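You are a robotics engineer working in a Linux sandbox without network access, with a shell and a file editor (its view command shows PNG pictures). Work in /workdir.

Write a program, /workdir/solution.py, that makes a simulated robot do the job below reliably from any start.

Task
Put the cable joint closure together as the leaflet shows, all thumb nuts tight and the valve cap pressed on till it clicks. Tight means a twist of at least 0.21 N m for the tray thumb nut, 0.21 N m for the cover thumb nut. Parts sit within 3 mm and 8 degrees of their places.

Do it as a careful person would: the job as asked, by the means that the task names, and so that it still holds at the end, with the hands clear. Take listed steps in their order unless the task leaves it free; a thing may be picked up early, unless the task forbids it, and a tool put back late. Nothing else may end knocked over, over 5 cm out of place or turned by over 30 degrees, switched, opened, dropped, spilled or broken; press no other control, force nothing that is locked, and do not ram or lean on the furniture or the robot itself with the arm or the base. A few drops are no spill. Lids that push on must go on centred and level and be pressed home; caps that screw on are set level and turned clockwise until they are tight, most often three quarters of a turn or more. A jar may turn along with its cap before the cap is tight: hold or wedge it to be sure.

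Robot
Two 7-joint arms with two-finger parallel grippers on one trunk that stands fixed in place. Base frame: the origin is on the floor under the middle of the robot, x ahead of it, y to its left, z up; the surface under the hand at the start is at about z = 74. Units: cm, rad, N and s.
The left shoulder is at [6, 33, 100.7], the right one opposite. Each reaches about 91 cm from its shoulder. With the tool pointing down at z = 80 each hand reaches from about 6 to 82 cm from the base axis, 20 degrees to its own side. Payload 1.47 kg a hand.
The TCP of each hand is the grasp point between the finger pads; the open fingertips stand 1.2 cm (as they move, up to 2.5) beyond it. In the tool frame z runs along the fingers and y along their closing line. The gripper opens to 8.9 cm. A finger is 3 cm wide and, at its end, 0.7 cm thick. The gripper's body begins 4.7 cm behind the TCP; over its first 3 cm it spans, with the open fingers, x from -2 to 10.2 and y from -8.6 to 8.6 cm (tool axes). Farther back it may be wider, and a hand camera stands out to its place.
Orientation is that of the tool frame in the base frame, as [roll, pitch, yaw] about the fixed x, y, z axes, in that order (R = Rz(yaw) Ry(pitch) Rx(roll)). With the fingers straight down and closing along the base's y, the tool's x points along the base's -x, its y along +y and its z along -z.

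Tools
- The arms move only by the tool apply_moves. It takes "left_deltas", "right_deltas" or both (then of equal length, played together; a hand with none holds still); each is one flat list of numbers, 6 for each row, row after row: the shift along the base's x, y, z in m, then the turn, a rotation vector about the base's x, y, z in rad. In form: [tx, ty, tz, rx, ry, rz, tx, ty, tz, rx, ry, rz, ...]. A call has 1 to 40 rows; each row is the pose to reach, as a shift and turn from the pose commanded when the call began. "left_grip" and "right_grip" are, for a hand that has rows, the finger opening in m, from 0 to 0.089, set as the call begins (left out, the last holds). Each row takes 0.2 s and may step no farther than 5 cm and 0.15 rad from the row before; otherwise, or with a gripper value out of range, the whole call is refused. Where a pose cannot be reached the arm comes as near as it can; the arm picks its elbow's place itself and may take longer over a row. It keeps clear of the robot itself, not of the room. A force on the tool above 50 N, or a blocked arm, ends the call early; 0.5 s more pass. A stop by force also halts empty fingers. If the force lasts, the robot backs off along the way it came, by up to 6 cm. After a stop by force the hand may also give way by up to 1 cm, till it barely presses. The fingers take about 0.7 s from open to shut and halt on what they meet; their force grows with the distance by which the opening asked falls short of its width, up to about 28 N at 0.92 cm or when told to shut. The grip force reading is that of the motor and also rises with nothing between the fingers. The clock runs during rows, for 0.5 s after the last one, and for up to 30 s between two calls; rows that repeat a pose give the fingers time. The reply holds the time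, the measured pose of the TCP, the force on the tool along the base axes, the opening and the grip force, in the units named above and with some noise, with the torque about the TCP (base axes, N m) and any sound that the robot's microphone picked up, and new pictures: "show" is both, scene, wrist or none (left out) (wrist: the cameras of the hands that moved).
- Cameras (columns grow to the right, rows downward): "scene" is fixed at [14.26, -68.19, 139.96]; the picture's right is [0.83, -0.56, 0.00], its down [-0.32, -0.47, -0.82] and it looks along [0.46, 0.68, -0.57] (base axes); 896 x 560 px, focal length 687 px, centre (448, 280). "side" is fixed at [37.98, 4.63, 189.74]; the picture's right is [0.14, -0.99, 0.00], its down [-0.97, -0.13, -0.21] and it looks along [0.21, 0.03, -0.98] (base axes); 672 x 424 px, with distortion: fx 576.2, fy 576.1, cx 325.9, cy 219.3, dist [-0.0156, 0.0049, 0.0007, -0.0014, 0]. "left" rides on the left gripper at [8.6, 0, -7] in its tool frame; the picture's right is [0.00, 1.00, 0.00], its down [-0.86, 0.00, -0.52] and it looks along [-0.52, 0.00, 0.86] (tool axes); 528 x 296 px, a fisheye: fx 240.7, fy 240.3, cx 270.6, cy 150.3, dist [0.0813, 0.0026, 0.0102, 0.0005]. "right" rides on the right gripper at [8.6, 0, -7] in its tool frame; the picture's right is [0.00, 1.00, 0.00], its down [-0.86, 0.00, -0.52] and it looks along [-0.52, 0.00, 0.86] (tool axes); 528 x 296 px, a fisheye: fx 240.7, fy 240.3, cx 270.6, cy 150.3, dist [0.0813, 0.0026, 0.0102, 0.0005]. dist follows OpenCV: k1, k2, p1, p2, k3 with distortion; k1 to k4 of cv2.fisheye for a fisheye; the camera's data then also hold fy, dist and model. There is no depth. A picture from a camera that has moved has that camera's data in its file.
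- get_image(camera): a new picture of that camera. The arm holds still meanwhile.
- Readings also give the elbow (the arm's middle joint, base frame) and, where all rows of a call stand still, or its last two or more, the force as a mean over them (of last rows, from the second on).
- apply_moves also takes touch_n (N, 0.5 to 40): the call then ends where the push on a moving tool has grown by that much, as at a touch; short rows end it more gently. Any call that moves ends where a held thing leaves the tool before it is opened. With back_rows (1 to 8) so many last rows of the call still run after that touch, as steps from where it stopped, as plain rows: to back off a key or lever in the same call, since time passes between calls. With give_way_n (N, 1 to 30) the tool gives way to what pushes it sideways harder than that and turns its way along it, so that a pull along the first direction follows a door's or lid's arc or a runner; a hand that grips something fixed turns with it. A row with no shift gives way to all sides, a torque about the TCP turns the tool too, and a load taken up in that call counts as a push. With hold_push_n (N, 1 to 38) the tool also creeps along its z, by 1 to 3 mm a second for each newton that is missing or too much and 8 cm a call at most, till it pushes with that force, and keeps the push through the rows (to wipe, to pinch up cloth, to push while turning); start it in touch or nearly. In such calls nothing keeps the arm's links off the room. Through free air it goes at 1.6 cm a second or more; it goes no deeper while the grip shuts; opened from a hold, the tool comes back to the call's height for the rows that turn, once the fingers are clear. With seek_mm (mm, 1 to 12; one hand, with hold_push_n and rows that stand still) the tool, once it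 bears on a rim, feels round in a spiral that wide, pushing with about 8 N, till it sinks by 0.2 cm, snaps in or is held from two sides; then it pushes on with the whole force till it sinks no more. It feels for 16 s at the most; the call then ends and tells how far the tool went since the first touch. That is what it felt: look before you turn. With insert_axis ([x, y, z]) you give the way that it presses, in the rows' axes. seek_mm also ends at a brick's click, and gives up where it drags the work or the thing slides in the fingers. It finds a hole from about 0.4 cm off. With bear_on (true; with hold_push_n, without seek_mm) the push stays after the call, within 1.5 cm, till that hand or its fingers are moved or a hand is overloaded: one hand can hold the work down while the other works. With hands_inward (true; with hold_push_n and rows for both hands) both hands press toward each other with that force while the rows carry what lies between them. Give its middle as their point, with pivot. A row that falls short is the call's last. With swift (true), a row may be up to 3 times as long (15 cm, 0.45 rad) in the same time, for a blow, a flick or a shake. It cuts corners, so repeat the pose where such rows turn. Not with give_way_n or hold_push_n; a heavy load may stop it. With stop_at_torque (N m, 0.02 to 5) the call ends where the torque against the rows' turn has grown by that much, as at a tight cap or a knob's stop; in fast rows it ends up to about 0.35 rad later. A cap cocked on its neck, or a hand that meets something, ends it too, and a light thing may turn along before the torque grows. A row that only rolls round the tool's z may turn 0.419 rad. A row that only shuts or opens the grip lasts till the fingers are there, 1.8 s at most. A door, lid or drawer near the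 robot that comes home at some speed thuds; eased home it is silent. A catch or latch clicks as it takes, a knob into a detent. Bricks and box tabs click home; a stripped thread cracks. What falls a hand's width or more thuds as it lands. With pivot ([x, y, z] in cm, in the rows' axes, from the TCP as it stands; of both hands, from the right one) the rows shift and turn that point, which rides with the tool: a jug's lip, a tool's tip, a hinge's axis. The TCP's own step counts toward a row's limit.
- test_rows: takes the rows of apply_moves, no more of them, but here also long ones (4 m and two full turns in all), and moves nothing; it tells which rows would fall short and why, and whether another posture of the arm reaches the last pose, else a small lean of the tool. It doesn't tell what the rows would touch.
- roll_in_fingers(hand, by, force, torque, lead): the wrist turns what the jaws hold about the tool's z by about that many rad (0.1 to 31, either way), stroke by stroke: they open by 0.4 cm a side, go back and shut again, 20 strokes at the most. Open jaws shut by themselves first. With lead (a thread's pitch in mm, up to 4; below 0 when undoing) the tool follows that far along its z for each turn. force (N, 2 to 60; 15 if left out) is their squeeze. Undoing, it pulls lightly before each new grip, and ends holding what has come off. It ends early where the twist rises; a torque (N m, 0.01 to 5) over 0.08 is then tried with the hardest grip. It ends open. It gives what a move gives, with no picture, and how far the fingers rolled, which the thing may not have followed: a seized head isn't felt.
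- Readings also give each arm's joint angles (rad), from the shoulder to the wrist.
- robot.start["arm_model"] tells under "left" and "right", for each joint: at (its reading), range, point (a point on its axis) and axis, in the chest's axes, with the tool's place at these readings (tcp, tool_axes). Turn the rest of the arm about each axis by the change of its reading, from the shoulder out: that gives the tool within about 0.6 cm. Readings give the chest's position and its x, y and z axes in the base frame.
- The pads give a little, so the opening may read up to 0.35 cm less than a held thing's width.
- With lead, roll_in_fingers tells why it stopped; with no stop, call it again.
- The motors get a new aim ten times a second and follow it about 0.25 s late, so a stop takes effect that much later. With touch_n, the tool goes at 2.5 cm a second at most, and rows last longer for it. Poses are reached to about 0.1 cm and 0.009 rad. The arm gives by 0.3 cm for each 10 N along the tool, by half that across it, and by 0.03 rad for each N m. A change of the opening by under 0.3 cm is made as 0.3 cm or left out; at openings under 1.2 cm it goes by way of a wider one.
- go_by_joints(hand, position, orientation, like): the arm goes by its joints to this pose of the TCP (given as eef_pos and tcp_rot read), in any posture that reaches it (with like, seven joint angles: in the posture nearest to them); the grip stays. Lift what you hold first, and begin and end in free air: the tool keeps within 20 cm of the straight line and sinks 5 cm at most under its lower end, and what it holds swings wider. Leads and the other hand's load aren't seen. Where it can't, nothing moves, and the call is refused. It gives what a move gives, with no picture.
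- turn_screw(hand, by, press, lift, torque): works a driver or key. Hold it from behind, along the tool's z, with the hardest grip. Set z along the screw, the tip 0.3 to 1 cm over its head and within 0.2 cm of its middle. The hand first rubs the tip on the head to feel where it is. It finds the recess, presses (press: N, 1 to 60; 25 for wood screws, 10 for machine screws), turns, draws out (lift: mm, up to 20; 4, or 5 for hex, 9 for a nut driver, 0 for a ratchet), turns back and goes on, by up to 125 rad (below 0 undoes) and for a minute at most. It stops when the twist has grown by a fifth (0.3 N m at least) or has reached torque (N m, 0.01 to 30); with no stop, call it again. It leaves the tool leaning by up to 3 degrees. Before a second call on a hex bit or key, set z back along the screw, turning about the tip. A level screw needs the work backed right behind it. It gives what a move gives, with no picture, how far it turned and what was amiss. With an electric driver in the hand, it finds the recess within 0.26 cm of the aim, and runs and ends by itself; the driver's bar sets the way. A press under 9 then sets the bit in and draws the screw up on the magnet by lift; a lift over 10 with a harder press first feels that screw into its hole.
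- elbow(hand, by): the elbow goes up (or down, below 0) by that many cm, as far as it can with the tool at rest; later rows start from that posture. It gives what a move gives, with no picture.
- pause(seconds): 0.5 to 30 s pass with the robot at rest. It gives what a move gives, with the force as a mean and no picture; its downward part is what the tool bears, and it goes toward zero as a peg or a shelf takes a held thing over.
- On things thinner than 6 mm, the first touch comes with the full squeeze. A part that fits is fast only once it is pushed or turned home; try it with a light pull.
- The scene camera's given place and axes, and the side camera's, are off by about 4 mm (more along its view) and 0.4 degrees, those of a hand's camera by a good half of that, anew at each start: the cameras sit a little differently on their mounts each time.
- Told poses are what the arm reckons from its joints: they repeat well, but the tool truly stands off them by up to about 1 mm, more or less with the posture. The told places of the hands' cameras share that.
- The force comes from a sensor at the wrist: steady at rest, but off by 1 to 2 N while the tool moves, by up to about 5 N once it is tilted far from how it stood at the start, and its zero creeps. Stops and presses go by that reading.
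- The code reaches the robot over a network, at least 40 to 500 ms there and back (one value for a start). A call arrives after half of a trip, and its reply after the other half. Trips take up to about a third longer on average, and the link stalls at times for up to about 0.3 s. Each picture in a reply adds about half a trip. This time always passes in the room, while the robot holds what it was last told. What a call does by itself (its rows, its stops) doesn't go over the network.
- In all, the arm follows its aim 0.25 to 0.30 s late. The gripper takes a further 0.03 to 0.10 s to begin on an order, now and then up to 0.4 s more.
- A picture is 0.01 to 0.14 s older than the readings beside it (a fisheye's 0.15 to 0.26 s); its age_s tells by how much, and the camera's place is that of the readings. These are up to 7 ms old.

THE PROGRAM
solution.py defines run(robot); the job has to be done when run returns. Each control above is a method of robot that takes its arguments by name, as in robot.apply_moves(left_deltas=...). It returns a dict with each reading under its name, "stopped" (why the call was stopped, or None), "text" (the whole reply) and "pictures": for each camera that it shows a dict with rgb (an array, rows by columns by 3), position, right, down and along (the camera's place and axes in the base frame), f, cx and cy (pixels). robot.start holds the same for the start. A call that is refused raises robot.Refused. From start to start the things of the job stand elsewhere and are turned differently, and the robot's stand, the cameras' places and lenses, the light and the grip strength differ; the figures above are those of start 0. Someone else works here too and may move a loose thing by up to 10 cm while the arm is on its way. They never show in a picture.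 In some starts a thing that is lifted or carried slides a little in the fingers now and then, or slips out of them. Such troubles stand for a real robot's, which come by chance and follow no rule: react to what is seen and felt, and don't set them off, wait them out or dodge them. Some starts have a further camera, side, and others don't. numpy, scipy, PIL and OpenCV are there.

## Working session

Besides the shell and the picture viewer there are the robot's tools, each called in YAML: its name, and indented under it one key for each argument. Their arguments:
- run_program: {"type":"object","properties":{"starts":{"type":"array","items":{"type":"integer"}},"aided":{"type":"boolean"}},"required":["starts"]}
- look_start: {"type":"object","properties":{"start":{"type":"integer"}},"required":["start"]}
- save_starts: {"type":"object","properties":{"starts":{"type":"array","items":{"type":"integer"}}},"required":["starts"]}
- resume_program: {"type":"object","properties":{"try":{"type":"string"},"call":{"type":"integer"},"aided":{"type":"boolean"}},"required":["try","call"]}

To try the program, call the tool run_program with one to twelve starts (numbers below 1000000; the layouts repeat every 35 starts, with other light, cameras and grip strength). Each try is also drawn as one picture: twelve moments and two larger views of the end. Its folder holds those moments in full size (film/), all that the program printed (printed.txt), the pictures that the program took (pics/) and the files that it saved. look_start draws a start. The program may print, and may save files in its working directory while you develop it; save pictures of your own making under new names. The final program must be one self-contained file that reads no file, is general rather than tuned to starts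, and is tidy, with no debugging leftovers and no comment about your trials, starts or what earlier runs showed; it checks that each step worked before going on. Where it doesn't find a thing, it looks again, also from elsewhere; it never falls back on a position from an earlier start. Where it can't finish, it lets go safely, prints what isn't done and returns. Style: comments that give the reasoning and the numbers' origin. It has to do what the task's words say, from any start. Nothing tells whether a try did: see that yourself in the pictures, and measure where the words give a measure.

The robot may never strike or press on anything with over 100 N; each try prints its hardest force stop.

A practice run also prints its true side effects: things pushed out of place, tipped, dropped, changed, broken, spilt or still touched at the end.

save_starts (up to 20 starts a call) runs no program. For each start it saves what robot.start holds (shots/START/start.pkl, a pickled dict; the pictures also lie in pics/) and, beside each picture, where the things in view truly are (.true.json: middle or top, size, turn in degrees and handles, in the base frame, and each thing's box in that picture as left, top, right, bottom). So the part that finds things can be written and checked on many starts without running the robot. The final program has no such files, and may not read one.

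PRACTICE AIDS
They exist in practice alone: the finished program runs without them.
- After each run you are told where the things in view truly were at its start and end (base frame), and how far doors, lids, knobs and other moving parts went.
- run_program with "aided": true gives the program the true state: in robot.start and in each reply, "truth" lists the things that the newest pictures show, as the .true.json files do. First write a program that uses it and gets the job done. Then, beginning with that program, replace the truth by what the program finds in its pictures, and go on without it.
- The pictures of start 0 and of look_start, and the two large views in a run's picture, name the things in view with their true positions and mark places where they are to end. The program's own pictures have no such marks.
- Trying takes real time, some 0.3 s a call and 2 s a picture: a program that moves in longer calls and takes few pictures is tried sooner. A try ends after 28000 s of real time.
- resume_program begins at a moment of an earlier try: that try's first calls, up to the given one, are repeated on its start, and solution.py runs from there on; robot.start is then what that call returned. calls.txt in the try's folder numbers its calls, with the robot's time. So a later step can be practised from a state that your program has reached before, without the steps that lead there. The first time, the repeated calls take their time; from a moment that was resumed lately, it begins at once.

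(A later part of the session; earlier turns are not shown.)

```bash
cd /workdir; cat src/d_view.py src/e_find.py
```

```text
# ------------------------------------------------------------------------------------------------
# Pictures
# ------------------------------------------------------------------------------------------------

class Camera:
    """A hand's fisheye camera: its mount on the tool, its lens and its colour balance."""

    def __init__(self, picture, tool):
        axes = np.array([picture["right"], picture["down"], picture["along"]], float).T
        self.mount = inverse(tool) @ frame(picture["position"],
                                           Rotation.from_matrix(axes).as_rotvec())
        self.focal = np.array([picture["f"], picture["fy"]], float)
        self.centre = np.array([picture["cx"], picture["cy"]], float)
        self.stretch = [*picture["dist"][::-1], 1]
        self.mat = np.array([140.0, 172.0, 195.0])  # a usual mat, until a picture shows it

    def pixels(self, points):
        """Where points, given in the camera's frame, lie in the picture."""
        off_axis = np.hypot(points[..., 0], points[..., 1]) + 1e-9
        angle = np.arctan2(off_axis, points[..., 2])
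        scale = angle * np.polyval(self.stretch, np.minimum(angle, 1.4) ** 2) / off_axis
        return points[..., :2] * scale[..., None] * self.focal + self.centre

    def balanced(self, rgb):
        """Hue, saturation and value, scaled so that the mat always comes out the same blue."""
        hue, saturation, value = cv2.split(cv2.cvtColor(rgb / 255, cv2.COLOR_RGB2HSV))
        mat = (abs(hue - 207) < 28) & (abs(saturation - 0.31) < 0.19) & (value > 0.42)
        if mat.mean() > 0.1:
            self.mat = np.median(rgb[mat], axis=0)
        hsv = cv2.cvtColor(np.float32(rgb / self.mat * (0.72, 0.88, 1.0)), cv2.COLOR_RGB2HSV)
        hsv[..., 0] = (hsv[..., 0] + 30) % 360 - 30
        return hsv


class View:
    """One picture, with the tool's pose and opening when it was taken."""

    def __init__(self, rgb, camera, tool, opening):
        self.rgb = np.asarray(rgb, np.float32)
        self.camera, self.tool, self.gripper = camera, tool, gripper_shape(opening)
        self.hsv = camera.balanced(cv2.GaussianBlur(self.rgb, (0, 0), 0.6))
        self.masks = np.array([
            np.any([cv2.inRange(self.hsv, *np.array(ranges, float).T) for ranges in shades], axis=0)
            for shades in COLOURS.values()])

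    @property
    def pose(self):
        return self.tool @ self.camera.mount

    def eye(self, pose):
        """The camera's place in a thing's frame."""
        return carry(inverse(pose), self.pose[:3, 3])

    def pixels(self, points):
        return self.camera.pixels(carry(inverse(self.pose), points))

    def shows(self, pixels, margin=3):
        size = np.array(self.rgb.shape[1::-1])
        return np.all((pixels >= margin) & (pixels <= size - 1 - margin), axis=-1)

    def unhidden(self, points, blockers):
        """Which points lie behind neither the hand nor any of the (shape, pose) pairs."""
        grown = 0.12    # the models' own uncertainty
        rays = points - self.pose[:3, 3]
        lengths = np.linalg.norm(rays, axis=1)
        free = np.ones(len(points), bool)
        for shape, pose in [(self.gripper, self.tool), *blockers]:
            middle = carry(pose, shape.middle) - self.pose[:3, 3]
            near = free & (middle @ middle - (rays @ middle / lengths) ** 2 < (shape.radius + 0.3) ** 2)
            if near.any():
                entry = shape.entry(self.eye(pose), carry(inverse(pose), points[near]), grown)
                # What a thing merely rests on or against does not hide it.
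                free[near] = (1 - entry) * lengths[near] < 3 * grown
        return free

    def coloured(self, points, colours):
        """Which points are in the picture, and which of those have their colour (an index)."""
        pixels = np.rint(self.pixels(points)).astype(int)
        shown = self.shows(pixels)
        return shown, shown & self.masks[colours, pixels[..., 1] * shown, pixels[..., 0] * shown]


def sample(image, pixels):
    """Interpolated values of an image at a two-dimensional array of pixels."""
    return cv2.remap(image, pixels.astype(np.float32), None, cv2.INTER_CUBIC,
                     borderMode=cv2.BORDER_REPLICATE)


def visible_edges(view, shape, pose, blockers):
    """Model points and picture normals of the edges that stand free in a view."""
    eye = view.eye(pose)
    points, tangents = shape.edges(eye)
    pixels = view.pixels(carry(pose, points))
    # An edge that points at the camera has no direction in the picture.
    keep = view.shows(pixels) & (np.abs((unit(points - eye) * tangents).sum(1)) < 0.96)
    keep[keep] = shape.entry(eye, points[keep], -0.004) > 1
    keep[keep] = view.unhidden(carry(pose, points[keep]), blockers)
    points, tangents, pixels = points[keep], tangents[keep], pixels[keep]
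    # An inner edge within 3 pixels of the outline would be taken for the (stronger) outline.
    pixel = np.linalg.norm(points - eye, axis=1, keepdims=True) / view.camera.focal[0]
    across = unit(np.cross(points - eye, tangents)) * pixel
    beside = np.vstack([points + k * across for k in (-3, -0.1, 0.1, 3)])
    solid = np.isfinite(shape.entry(eye, beside)).reshape(4, -1)
    keep = ~(solid[1] & solid[2]) | (solid[0] & solid[3])
    along = unit(view.pixels(carry(pose, points + 0.01 * tangents)) - pixels)
    return points[keep], np.c_[-along[:, 1], along[:, 0]][keep]


def nearest_edges(view, pixels, normals, reach):
    """How far along each normal the picture's best edge lies (pixels), and how clear it is."""
    steps = np.arange(-reach - 1, reach + 1.01, 0.5)
    across = pixels[:, None] + steps[:, None] * normals[:, None]
    along = normals[:, None, ::-1] * (0.6, -0.6)
    colours = (sample(view.rgb, across + along) + sample(view.rgb, across - along)) / 2
    slope = np.linalg.norm(colours[:, 2:] - colours[:, :-2], axis=2)
    before, here, after = slope[:, :-2], slope[:, 1:-1], slope[:, 2:]
    steps = steps[2:-2]
    merit = np.sqrt(here) * np.exp(-0.5 * (steps / reach) ** 2) * (here >= np.maximum(before, after))
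    best = np.arange(len(pixels)), merit.argmax(1)
    bend = np.minimum(before[best] - 2 * here[best] + after[best], -1e-6)
    offsets = steps[best[1]] + np.clip(0.25 * (before[best] - after[best]) / bend, -0.5, 0.5)
    # Grain makes slopes of up to about 6 grey levels a pixel; from 26 on an edge is plain.
    return offsets, np.clip((here[best] - 6) / 20, 0, 1) * (merit[best] > 0)


# ------------------------------------------------------------------------------------------------
# Finding and measuring things
# ------------------------------------------------------------------------------------------------

# How far a fit may shift and turn a pose (x, y, z and about x, y, z), as standard deviations.
ON_BENCH = np.array([1, 1, 0, 0, 0, 0.3])
NEAR_BENCH = np.array([1, 1, 0.1, 0.004, 0.004, 0.3])   # told poses are true to about 1 mm
ANYHOW = np.array([1, 1, 1, 0.3, 0.3, 0.3])
# Qualities (see below): a thing in plain view gets 0.65 to 0.9, chance likenesses up to 0.55.
SEEN = 0.45     # enough where the thing is expected
SURE = 0.56     # needed where it may be anywhere and any way up


def fit_edges(shape, views, blockers, model, freedom, reaches):
    """Robust least squares between a shape's edges and those in the views.

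    model(values, view) gives the shape's pose and a function from its points to pixels.  The
    search for edges narrows from round to round (reaches, in pixels).  Returns the values.
    """
    scaled, free = np.zeros(len(freedom)), np.flatnonzero(freedom)
    for reach in reaches:
        rows = []
        for view in views:
            pose, project = model(scaled * freedom, view)
            points, normals = visible_edges(view, shape, pose, blockers)
            if not len(points):
                continue
            pixels = project(points)
            slopes = [((model((scaled + step) * freedom, view)[1](points) - pixels) * normals).sum(1)
                      for step in np.eye(len(freedom))[free] * 1e-3]
            rows.append((np.array(slopes).T * 1e3, *nearest_edges(view, pixels, normals, reach)))
        if not rows:
            break
        slopes, offsets, clearness = (np.concatenate(column) for column in zip(*rows))
        step = np.zeros(len(free))
        for width in reach * np.array([1, 0.5, 0.3, 0.3]):
            weighted = slopes.T * clearness / (1 + ((slopes @ step - offsets) / width) ** 2) ** 2
            step = np.linalg.solve(weighted @ slopes + np.eye(len(free)),
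                                   weighted @ offsets - scaled[free])
        scaled[free] += step
    return scaled * freedom


def refine(shape, pose, views, blockers, freedom, reaches=(5, 3, 2, 1.5), axes=np.eye(3)):
    """The pose near this one whose edges fit best; the freedom is along and about the axes."""
    middle = frame(shape.middle)

    def model(values, view):
        moved = nudged(pose @ middle, axes @ values[:3], axes @ values[3:]) @ inverse(middle)
        return moved, lambda points: view.pixels(carry(moved, points))

    return model(fit_edges(shape, views, blockers, model, freedom, reaches), None)[0]


def calibrate(camera, shape, pose, views):
    """Correct a camera's mount and lens until its views of one thing on the bench agree."""
    def model(values, view):
        moved = nudged(pose, values[:3], values[3:6])
        local = inverse(view.pose @ frame(values[6:9], values[9:12])) @ moved

        def project(points):
            pixels = camera.pixels(carry(local, points))
            return pixels + values[12:14] + (pixels - camera.centre) * values[14]
        return view.pose @ local, project

    # The task puts the mount's error at 2 to 3 mm and 0.25 degrees; the lens is off by a pixel or so.
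    freedom = np.r_[ON_BENCH, [0.2] * 3, [0.004] * 3, 1.0, 1.0, 0.003]
    values = fit_edges(shape, views, [], model, freedom, (7, 5, 3, 2, 1.5, 1.5))
    camera.mount = camera.mount @ frame(values[6:9], values[9:12])
    camera.centre, camera.focal = camera.centre + values[12:14], camera.focal * (1 + values[14])
    return nudged(pose, values[:3], values[3:6])


def colour_match(shape, pose, views, blockers, shifts=np.zeros((1, 3))):
    """For each shift: the share of the shape that has its colours, less the share beside it."""
    counts = np.zeros((2, 2, len(shifts)))
    for view in views:
        surface, colours, beside = shape.patches(view.eye(pose))
        points = carry(pose, np.vstack([surface, beside]))
        colours = np.r_[colours, np.full(len(beside), list(COLOURS).index(shape.colour))]
        free = view.unhidden(points, blockers)
        inside = (np.arange(len(points)) < len(surface))[free]
        found = np.array(view.coloured(points[free] + shifts[:, None], colours[free]))
        counts += found[..., inside].sum(-1), found[..., ~inside].sum(-1)
    # The 10 keeps a thing that barely shows from scoring well.
    shares = counts[:, 1] / (counts[:, 0] + 10)
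    return shares[0] - 0.7 * shares[1]


def edge_match(shape, pose, views, blockers):
    """The share of the shape's visible edges that the pictures show within about a pixel."""
    agreeing, count = 0.0, 10
    for view in views:
        points, normals = visible_edges(view, shape, pose, blockers)
        if len(points):
            offsets, clearness = nearest_edges(view, view.pixels(carry(pose, points)), normals, 3)
            agreeing += (np.sqrt(clearness) * np.exp(-0.5 * offsets ** 2)).sum()
            count += len(points)
    return agreeing / count


def quality(shape, pose, views, blockers):
    """From 0 to 1: how well both colours and edges bear a pose out."""
    colour = max(colour_match(shape, pose, views, blockers)[0], 0)
    return np.sqrt(colour * edge_match(shape, pose, views, blockers))


def vividness(shape, pose, views, blockers):
    """The saturation of a thing's colour; the upper quartile leaves out glare and blurred rims."""
    found = []
    for view in views:
        surface, colours, _ = shape.patches(view.eye(pose))
        points = carry(pose, surface)
        points = points[view.coloured(points, colours)[1] & view.unhidden(points, blockers)]
        columns, rows = np.rint(view.pixels(points)).astype(int).T
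        found.extend(view.hsv[rows, columns, 1])
    return np.percentile(found, 75)


def best_views(views, shape, pose, count=4):
    """The views that show most of a thing, and from nearest."""
    points = carry(pose, shape.points)
    merits = [view.shows(view.pixels(points), -10).mean() / np.linalg.norm(view.eye(pose))
              for view in views]
    return [views[index] for index in np.argsort(merits)[::-1][:count] if merits[index] > 0]


def colour_share(points, colour, views, blockers):
    """For each point: how many of the views that can see it show this colour there."""
    votes, voters = np.zeros(len(points)), np.full(len(points), 0.5)
    for view in views:
        shown, coloured = view.coloured(points, list(COLOURS).index(colour))
        shown[shown] = view.unhidden(points[shown], blockers)
        votes, voters = votes + (shown & coloured), voters + shown
    return votes / voters


def likely_spots(shape, views, blockers, area, heights, count):
    """Points in an area (two corners) where the views agree on a patch of the shape's colour."""
    size = np.sqrt(np.prod((shape.high - shape.low)[:2]))
    xs, ys = (np.arange(low, high, max(0.5, size / 8)) for low, high in zip(*area))
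    peaks = []
    for z in heights:
        share = colour_share(grid(xs, ys, [z]), shape.colour, views, blockers).reshape(len(xs), -1)
        width = 0.3 * size / (xs[1] - xs[0])
        peaks.append(cv2.GaussianBlur(share, (0, 0), width)
                     - cv2.GaussianBlur(share, (0, 0), 2.5 * width))
    points, peaks, spots = grid(xs, ys, heights), np.stack(peaks, -1).ravel(), []
    while len(spots) < count and peaks.max() > 0.05:
        spot = points[peaks.argmax()]
        peaks[np.linalg.norm(points - spot, axis=1) < 0.7 * size] = 0
        if clearance(spot[None], blockers) > 0.15:
            spots.append(spot)
    return spots


def clearance(points, blockers):
    """The least distance between the points and the (shape, pose) pairs, up to 3 cm."""
    least = 3.0
    for shape, pose in blockers:
        local = carry(inverse(pose), points)
        local = local[shape.box_distance(local) < least]
        if len(local):
            least = min(least, shape.distance(local).min())
    return least


def level_shifts(half, steps=5):
    return grid(*[np.linspace(-half, half, 2 * steps + 1)] * 2, [0.0])


def best_fit(shape, guesses, views, blockers, freedom):
    """Quality and pose of the best of the guesses, once each is fitted to the edges."""
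    poses = [refine(shape, guess, views, blockers, freedom) for guess in guesses]
    scores = [quality(shape, pose, views, blockers) for pose in poses]
    return max(scores), poses[np.argmax(scores)]


def by_colour(shape, guesses, shifts, views, blockers, count):
    """The count guesses whose colours match best, each moved by the shift that suits it."""
    scores = np.array([colour_match(shape, guess, views, blockers, shifts) for guess in guesses])
    # The mean of the shifts that are about as good as the best is finer than their grid.
    return [nudged(guesses[index], shifts[scores[index] >= scores[index].max() - 0.02].mean(0))
            for index in np.argsort(-scores.max(1))[:count]]


def follow(shape, pose, views, blockers, freedom=ON_BENCH):
    """Quality and pose of a thing that should be within about a centimetre of this pose."""
    views = best_views(views, shape, pose)
    arcs = (0,) if shape.is_round else (0, -0.6, 0.6)
    turned = [nudged(pose, turn=(0, 0, arc / shape.radius)) for arc in arcs]
    shifted = by_colour(shape, turned, level_shifts(0.8 + 0.05 * shape.radius), views, blockers, 1)
    stayed, moved = (best_fit(shape, guesses, views, blockers, freedom)
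                     for guesses in ([pose], shifted))
    # A long thing whose ends do not show fits about as well anywhere along its length.
    return moved if moved[0] > stayed[0] + 0.003 * shape.radius else stayed


def distinct(shape, found, blockers, least):
    """The poses among (quality, pose) pairs that are good enough and in nothing else's place."""
    poses = []
    for score, pose in sorted(found, key=first, reverse=True):
        core = carry(pose, shape.middle + (shape.points - shape.middle) * 0.6)
        note("   cand", shape.colour, score, pose, clearance(core, blockers))
        if score > least and clearance(core, blockers + [(shape, other) for other in poses]) > 0:
            poses.append(pose)
    return poses


def search_bench(shape, base, views, blockers, area, count=1):
    """Qualities and poses of what may be count things that stand upright at this height."""
    yaws = [0.0] if shape.is_round else np.arange(-8, 8) / 8 * shape.swing
    # From above, a thing's colour is that of its top; the large ones are judged by their middle.
    mark = shape.middle if shape.radius > 10 else np.array([0, 0, shape.high[2] - 0.2])
    for spot in likely_spots(shape, views, blockers, area, [base + mark[2]], 2 * count + 3):
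        guesses = [flat(*spot[:2], base, yaw) @ flat(*-mark[:2]) for yaw in yaws]
        near = best_views(views, shape, flat(*spot[:2], base))
        # Colours place a large thing only roughly, so more of its guesses go on to the edges.
        for half, keep in ((0.6, 6), (0.1, 1 + int(shape.radius / 6))):
            shifts = level_shifts(half * shape.radius, 7)
            guesses = by_colour(shape, guesses, shifts, near, blockers, keep)
        yield max((follow(shape, guess, views, blockers) for guess in guesses), key=first)


def search_fallen(shape, views, blockers, area):
    """Qualities and poses of what may be a thing that lies any way up, on the bench or the work."""
    # Every way up in steps of 30 degrees.  Spinning a round part about its axis changes nothing.
    ways = [flat(yaw=yaw) @ frame(turn=(0, lean * np.pi / 6, 0)) @ flat(yaw=spin)
            for lean in range(7) for yaw in np.arange(12) * np.pi / (6 if lean % 6 else 12)
            for spin in ([0] if shape.is_round or lean % 6 == 0 else [0, np.pi / 2])]
    shifts = grid(*[spread(0.45 * shape.radius, 0.7)] * 2, (-0.6, 0, 0.6))
    heights = TABLE + np.arange(0.8, 12, 0.8)
    for spot in likely_spots(shape, views, blockers, area, heights, 4):
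        guesses = [frame(spot) @ way @ frame(-shape.heart) for way in ways]
        near = best_views(views, shape, guesses[0])
        _, pose = best_fit(shape, by_colour(shape, guesses, shifts, near, blockers, 8),
                           near, blockers, ANYHOW)
        # A seal, nut or cap looks much alike from either end, so try it turned over as well.
        turned = [pose @ frame(shape.middle, (quarters * np.pi / 2, 0, 0)) @ frame(-shape.middle)
                  for quarters in range(4)]
        score, pose = best_fit(shape, turned, near, blockers, ANYHOW)
        yield score, settled(shape, pose)


def underside(shape, pose):
    return carry(pose, shape.points)[:, 2].min()


def settled(shape, pose):
    """A pose that nearly lies flat on the bench is made to do so exactly."""
    up = pose[2, :3]
    if abs(up[2]) > 0.97 or (len(shape.boxes) and abs(up).max() > 0.99):
        up = np.round(up)
    elif abs(up[2]) < 0.15:
        up = unit(up * (1, 1, 0))
    middle = frame(shape.middle)
    level = nudged(pose @ middle, turn=np.cross(pose[:3, :3] @ up, (0, 0, 1))) @ inverse(middle)
    above = underside(shape, level) - TABLE
    return raised(level, -above) if abs(above) < 0.3 else pose
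```

```bash
cd /workdir; cat src/f_arm.py src/g_plan.py
```

```text
# ------------------------------------------------------------------------------------------------
# Arms
# ------------------------------------------------------------------------------------------------

DOWN = frame(turn=(np.pi, 0, 0))    # fingers down, camera on the +x side
WRIST_RANGE = 2.7                   # the last joint stops at 3.05 rad either way
MAX_LEAN = 1.1                      # leaning farther brings the hand's body down on the bench
WIDE_OPEN = 8.9


class Setback(Exception):
    """Something went wrong that another attempt may mend."""


class Slipped(Setback):
    """The part is no longer between the fingers."""

    def __init__(self):
        super().__init__("it slipped out of the fingers")


def lean_and_yaw(tool):
    """A tool pose as a yaw of the downward tool, then a lean about a level axis."""
    lean = unit(np.array([tool[1, 2], -tool[0, 2], 0])) * (np.pi - tilt(tool))
    upright = frame(turn=-lean) @ tool
    return lean, np.arctan2(upright[1, 0], upright[0, 0])


class Arm:
    """One arm: its latest readings, what it can reach, and straight moves between poses."""

    def __init__(self, robot, hand):
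        self.robot, self.hand = robot, hand
        chest = frame(robot.start["chest position"])
        chest[:3, :3] = np.array(robot.start["chest axes"]).T
        self.shoulder = carry(chest, robot.start["arm_model"][hand]["point"][0])
        self.side = np.sign(self.shoulder[1])
        self.read(robot.start)
        self.aim = self.pose    # the commanded pose, from which all rows count
        self.camera = Camera(robot.start["pictures"][hand], self.pose)
        self.holding = False

    def read(self, reply):
        value = {key[len(self.hand) + 1:]: reply[key] for key in reply if key.startswith(self.hand)}
        self.pose = frame(value["eef_pos"], Rotation.from_euler("xyz", value["tcp_rot"]).as_rotvec())
        self.opening = value["width"]
        self.force = np.array(value["contact_force"])
        self.torque = np.array(value["wrist_torque"])
        self.joints = np.array(value["joint angles"])
        # How far the wrist is wound anticlockwise from having the camera away from the shoulder.
        self.wound = self.joints[6] * self.side
        return reply

    def view(self, reply):
        return View(reply["pictures"][self.hand]["rgb"], self.camera, self.pose, self.opening)

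    def bearing(self, tool):
        x, y = tool[:2, 3] - self.shoulder[:2]
        return np.arctan2(y, x)

    def slack(self, tool):
        """How much farther the arm could stretch.

        From the arm model: the wrist lies 24.7 cm behind the TCP and 7.6 cm off the tool's axis,
        and gets 64.9 cm from the shoulder; the last half centimetre is left unused.
        """
        x, y, z = carry(inverse(tool), self.shoulder)
        return 64.4 - np.hypot(z + 24.7, np.hypot(x, y) - 7.6)

    def winding(self, tool):
        """How far the wrist would be wound with the tool in this pose."""
        return wrap(lean_and_yaw(tool)[1] - self.bearing(tool))

    def strain(self, tool):
        """A cost for holding the tool so: 0 is easy, inf impossible."""
        lean, wound, slack = np.pi - tilt(tool), abs(self.winding(tool)), self.slack(tool)
        if slack < 0 or lean > MAX_LEAN or wound > WRIST_RANGE:
            return np.inf
        across = max(0, -self.side * self.bearing(tool) - 0.6)
        return 2 * lean + 0.02 * wound ** 4 + 0.5 * np.exp(-slack / 2) + across

    def within_reach(self, tool):
        """The pose, leaned outward as far as it takes to get there."""
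        axis = np.array([np.sin(self.bearing(tool)), -np.cos(self.bearing(tool)), 0])
        while self.slack(tool) < 0 and tilt(tool) > np.pi - MAX_LEAN:
            tool = nudged(tool, turn=0.02 * axis)
        return tool

    def path(self, waypoints, step, turn_step):
        """Row poses along straight lines; the wrist turns the way that avoids its end stop."""
        here, rows = self.aim, []
        lean, yaw = lean_and_yaw(here)
        unwrapped = self.bearing(here) + self.wound
        yaw = unwrapped + wrap(yaw - unwrapped)
        for there in waypoints:
            new_lean, new_yaw = lean_and_yaw(there)
            nearest = yaw if abs(wrap(new_yaw - yaw)) < 0.3 else self.bearing(there)
            new_yaw = nearest + wrap(new_yaw - nearest)
            shift = there[:3, 3] - here[:3, 3]
            turn = abs(new_yaw - yaw) + np.linalg.norm(new_lean - lean)
            count = max(1, int(np.ceil(max(np.linalg.norm(shift) / step, turn / turn_step))))
            for t in np.arange(1, count + 1) / count:
                rows.append(frame(here[:3, 3] + t * shift, lean + t * (new_lean - lean))
                            @ flat(yaw=yaw + t * (new_yaw - yaw)) @ DOWN)
            here, lean, yaw = there, new_lean, new_yaw
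        return rows

    def play(self, rows, opening=None, anchored=False, **options):
        """Send row poses, 40 to a call, and keep track of the commanded pose.

        No reply tells that pose, so after a stop or a push it is taken from the measured one,
        and put right by later moves unless the hand is then anchored to something fixed.
        """
        if opening is not None:
            options[self.hand + "_grip"] = float(np.clip(opening, 0, WIDE_OPEN)) / 100
        for start in range(0, len(rows), 40):
            some = rows[start:start + 40]
            deltas = [np.r_[(row[:3, 3] - self.aim[:3, 3]) / 100, turn_between(self.aim, row)]
                      for row in some]
            options[self.hand + "_deltas"] = np.concatenate(deltas).tolist()
            reply = self.read(self.robot.apply_moves(**options))
            if reply["stopped"] or "hold_push_n" in options:
                self.aim = self.pose
                if "left the tool" in (reply["stopped"] or ""):
                    raise Slipped
                break
            miss, twist = self.pose[:3, 3] - some[-1][:3, 3], turn_between(some[-1], self.pose)
            error = max(np.linalg.norm(miss), 10 * np.linalg.norm(twist))
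            # A miss of under 1.5 mm is mostly the arm's own play; a larger one is in the count.
            trust = 0 if anchored else 0.3 if error < 0.15 else 1
            self.aim = nudged(some[-1], trust * miss, trust * twist)
            if error > 2.5:     # a hard push leaves up to 1.6 cm in the count
                raise Setback("the %s arm fell short" % self.hand)
        return reply

    def move(self, *waypoints, step=4.5, **options):
        """Go through the waypoints in rows just inside the limits of 5 cm and 0.15 rad."""
        return self.play(self.path(waypoints, step, 0.3 if "swift" in options else 0.14), **options)

    def feel(self, goal, force=4.0, step=0.45):
        """Move gently toward a pose; returns how far short of it the tool met something."""
        stopped = self.move(goal, step=step, touch_n=force)["stopped"]
        return np.linalg.norm(self.pose[:3, 3] - goal[:3, 3]) if stopped else 0.0

    def push(self, force, **options):
        """Press straight down for 1.6 s."""
        return self.play([self.aim] * 8, hold_push_n=force, insert_axis=[0, 0, -1], **options)

    def grip(self, opening):
        return self.move(self.aim, opening=opening)

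    def look(self, *waypoints, **options):
        """Move, then take a picture.  Two still rows cover the picture's age and the arm's lag."""
        reply = self.move(*waypoints, waypoints[-1], waypoints[-1], show="wrist", **options)
        if reply["stopped"]:
            raise Setback("the %s hand met something" % self.hand)
        return self.view(reply)

    def screw(self, angle, shift=(0, 0, 0), step=0.41, **options):
        """Turn clockwise about the tool's axis; the first, still row lets the fingers finish."""
        shares = np.linspace(0, 1, int(np.ceil(abs(angle) / step)) + 1)
        rows = [nudged(self.aim @ flat(yaw=t * angle), t * np.array(shift)) for t in shares]
        return self.play(rows, **options)

    def straighten(self):
        """Bring the elbow back up.  Left to itself it drifts aside until a joint meets its stop."""
        if max(abs(self.joints[[2, 4]])) > 1.8:
            self.unfold()
        elif abs(np.sin(self.joints[1]) * np.sin(self.joints[2])) > 0.3:
            self.read(self.robot.elbow(hand=self.hand, by=30))
            self.aim = self.pose

    def unfold(self):
        """Rise well clear of everything, then go by joints to the plain, elbow-up posture."""
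        bearing, height = self.bearing(self.pose), TABLE + 26
        with suppress(Setback):
            self.move(self.within_reach(raised(self.aim, height - self.aim[2, 3])))
        place = self.shoulder[:2] + 48 * np.array([np.cos(bearing), np.sin(bearing)])
        self.read(self.robot.go_by_joints(
            hand=self.hand, position=[*place, height], orientation=[np.pi, 0, bearing],
            like=[-self.side * bearing, 0, 0, 1.6, 0, 1.5, 0]))
        self.aim = self.pose


# ------------------------------------------------------------------------------------------------
# Choosing grasps
# ------------------------------------------------------------------------------------------------

CRUISE = TABLE + 15.0   # TCP height at which any held part clears the studs, and a nut the valve
TIP_MARGIN = 0.12       # fingertips stay this far above the bench
ROOMY, SNUG = 0.7, 0.3  # air between each finger and the part, before and after holding it
CLOCK = np.arange(12) * np.pi / 6


@dataclass
class Plan:
    """How one arm takes a part, and where to."""
    pick: np.ndarray            # the tool's pose in the part's frame, as the fingers close
    grasp: np.ndarray           # the same once they have squared the part up between them
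    width: float
    fits: bool                  # whether it goes to its seat, or only to a better place to take it
    arm: Arm = None
    goal: np.ndarray = None     # the part's pose at the end
    air: float = ROOMY


def hand_points(opening):
    """Points all over the hand and its camera's bracket, in the tool's frame."""
    points = []
    for low, high in [*gripper_shape(opening).boxes, np.array([(2, -3, -13), (11.5, 3, -5.2)])]:
        counts = np.ceil((high - low) / (0.6 if (high - low).max() < 4 else 1.3)).astype(int) + 1
        block = grid(*map(np.linspace, low, high, counts))
        points.append(block[((block == low) | (block == high)).any(1)])
    return np.vstack(points)


def crowding(tool, opening, blockers):
    """A cost for how close the hand comes to other things, there and on the last 2 cm in."""
    points = hand_points(opening)
    if carry(tool, points[points[:, 2] < -4.6])[:, 2].min() < TABLE + 0.5:
        return np.inf
    room = clearance(carry(tool, np.vstack([points, points - (0, 0, 2)])), blockers)
    # The hand's model is on the large side, so a slight overlap is still worth a gentle try.
    return np.inf if room < -0.6 else max(0, 1.2 - room) ** 2 + (8 - 20 * room) * (room < 0)


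def grasps(kind, pose, skews=(0,)):
    """Costs and plans, as yet without arm or goal, of the ways to hold a part that lies so.

    The hand may lean about the fingers' closing line.  With a skew it also leans along that line,
    as far as both fingers still meet the part.
    """
    if kind.shape.is_round:
        grips, skews = [(yaw, kind.grips[0][1]) for yaw in CLOCK / 2], (0,)
    else:
        grips = kind.grips
    # A tray that lies far off can be taken by its near end.
    offsets = (0, -2.5, 2.5, -5, 5) if 6 < kind.shape.high[0] < 8 else (0,)
    for (yaw, width), flip, offset, lean, skew in itertools.product(
            grips, (0, np.pi), offsets, np.arange(-12, 12) * np.pi / 12, skews):
        square = flat(offset, 0, kind.tip + kind.bite, yaw + flip) @ frame(turn=(0, lean, 0)) @ DOWN
        askew = square @ frame(turn=(skew * min(0.4, 1.2 * kind.bite / width), 0, 0))
        tool = pose @ askew
        if tilt(tool) < np.pi - MAX_LEAN:
            continue
        # A leaning finger reaches lowest with one corner, so that corner is brought to the part.
        tool = tool @ frame((tool[2, 0], 0, kind.bite - finger_length(width)))
        corners = grid(both(1.5), both(width / 2 + 1), [finger_length(width)])
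        tool = raised(tool, max(0, TABLE + TIP_MARGIN - carry(tool, corners)[:, 2].min()))
        fits = width == kind.grips[0][1] and abs(lean) < (0.01 if kind.twist else 0.3) and not skew
        pick = inverse(pose) @ tool
        if fits:
            pick = raised(pick, max(0, kind.tip - carry(pick, corners)[:, 2].min()))
        cost = 0.02 * offset ** 2 + 0.5 * (width != kind.grips[0][1]) + 4 * abs(skew)
        yield cost, Plan(pick, square @ inverse(askew) @ pick, width, fits)


def likenesses(kind, pose):
    """All poses in which the part sits the same as in this one."""
    return [pose @ flat(yaw=yaw) for yaw in (CLOCK if kind.shape.is_round else (0, np.pi))]


def cheapest(options, pose, blockers):
    """Cost and plan of the best of the (cost so far, plan) options, once crowding is counted."""
    best, taking = (np.inf, None), {}
    for cost, plan in sorted(options, key=first):
        if cost >= best[0]:
            break
        if id(plan.pick) not in taking:
            taking[id(plan.pick)] = min(
                (crowding(pose @ plan.pick, plan.width + 2 * air, blockers) + risk, air)
                for air, risk in ((ROOMY, 0), (SNUG, 0.7)))
        extra, plan.air = taking[id(plan.pick)]
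        if cost + extra < best[0]:
            cost += extra + crowding(plan.goal @ plan.grasp, plan.width + 2 * SNUG, blockers)
            best = min(best, (cost, plan), key=first)
    return best


def fitting_options(arms, kind, pose, seat):
    """Ways to take a part from where it lies straight to its seat."""
    for (cost, plan), arm in itertools.product(grasps(kind, pose), arms):
        taking = cost + arm.strain(pose @ plan.pick) if plan.fits else np.inf
        for goal in likenesses(kind, seat) if np.isfinite(taking) else ():
            start, end = arm.winding(pose @ plan.pick), arm.winding(goal @ plan.grasp)
            # A nut needs room for a long first stroke, to catch the thread.
            if not kind.twist or end > 1.0:
                yield (taking + arm.strain(goal @ plan.grasp) + 0.05 * abs(end - start),
                       replace(plan, arm=arm, goal=goal))


def stood_at(spot, yaw, way_up, kind, plan):
    """A held part's pose when it, or else a fingertip, comes down on the bench; and its drop."""
    pose = nudged(way_up, np.r_[spot, 0] - way_up[:3, 3], (0, 0, yaw))
    corners = carry(pose @ plan.grasp, grid(both(1.5), [0], [finger_length(plan.width)]))
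    bottom = underside(kind.shape, pose)
    drop = max(0, bottom - corners[:, 2].min() + TIP_MARGIN / 2)
    return raised(pose, TABLE - bottom + drop), drop


def staging_options(arms, kind, pose, seat, spot):
    """Ways to stand a part on a free spot from which it can be fitted.

    One that is upside down takes two such moves: the first lays it on its side.
    """
    onward = [min([10, *map(first, fitting_options(arms, kind, flat(*spot, TABLE, yaw), seat))])
              for yaw in CLOCK[:1 if kind.shape.is_round else 6]]
    turns = (0, -1, 1) if tilt(pose) > 2 else (0,)
    for (cost, plan), arm, quarters in itertools.product(grasps(kind, pose, (0, -1, 1)), arms, turns):
        taking = cost + arm.strain(pose @ plan.pick) + 3 * abs(quarters)
        way_up = frame(turn=plan.grasp[:3, 1] * quarters * np.pi / 2)
        for index, yaw in enumerate(CLOCK if np.isfinite(taking) else ()):
            goal, drop = stood_at(spot, yaw, way_up, kind, plan)
            yield (taking + arm.strain(goal @ plan.grasp) + 3 * drop + onward[index % len(onward)],
                   replace(plan, arm=arm, goal=goal, fits=False))
```

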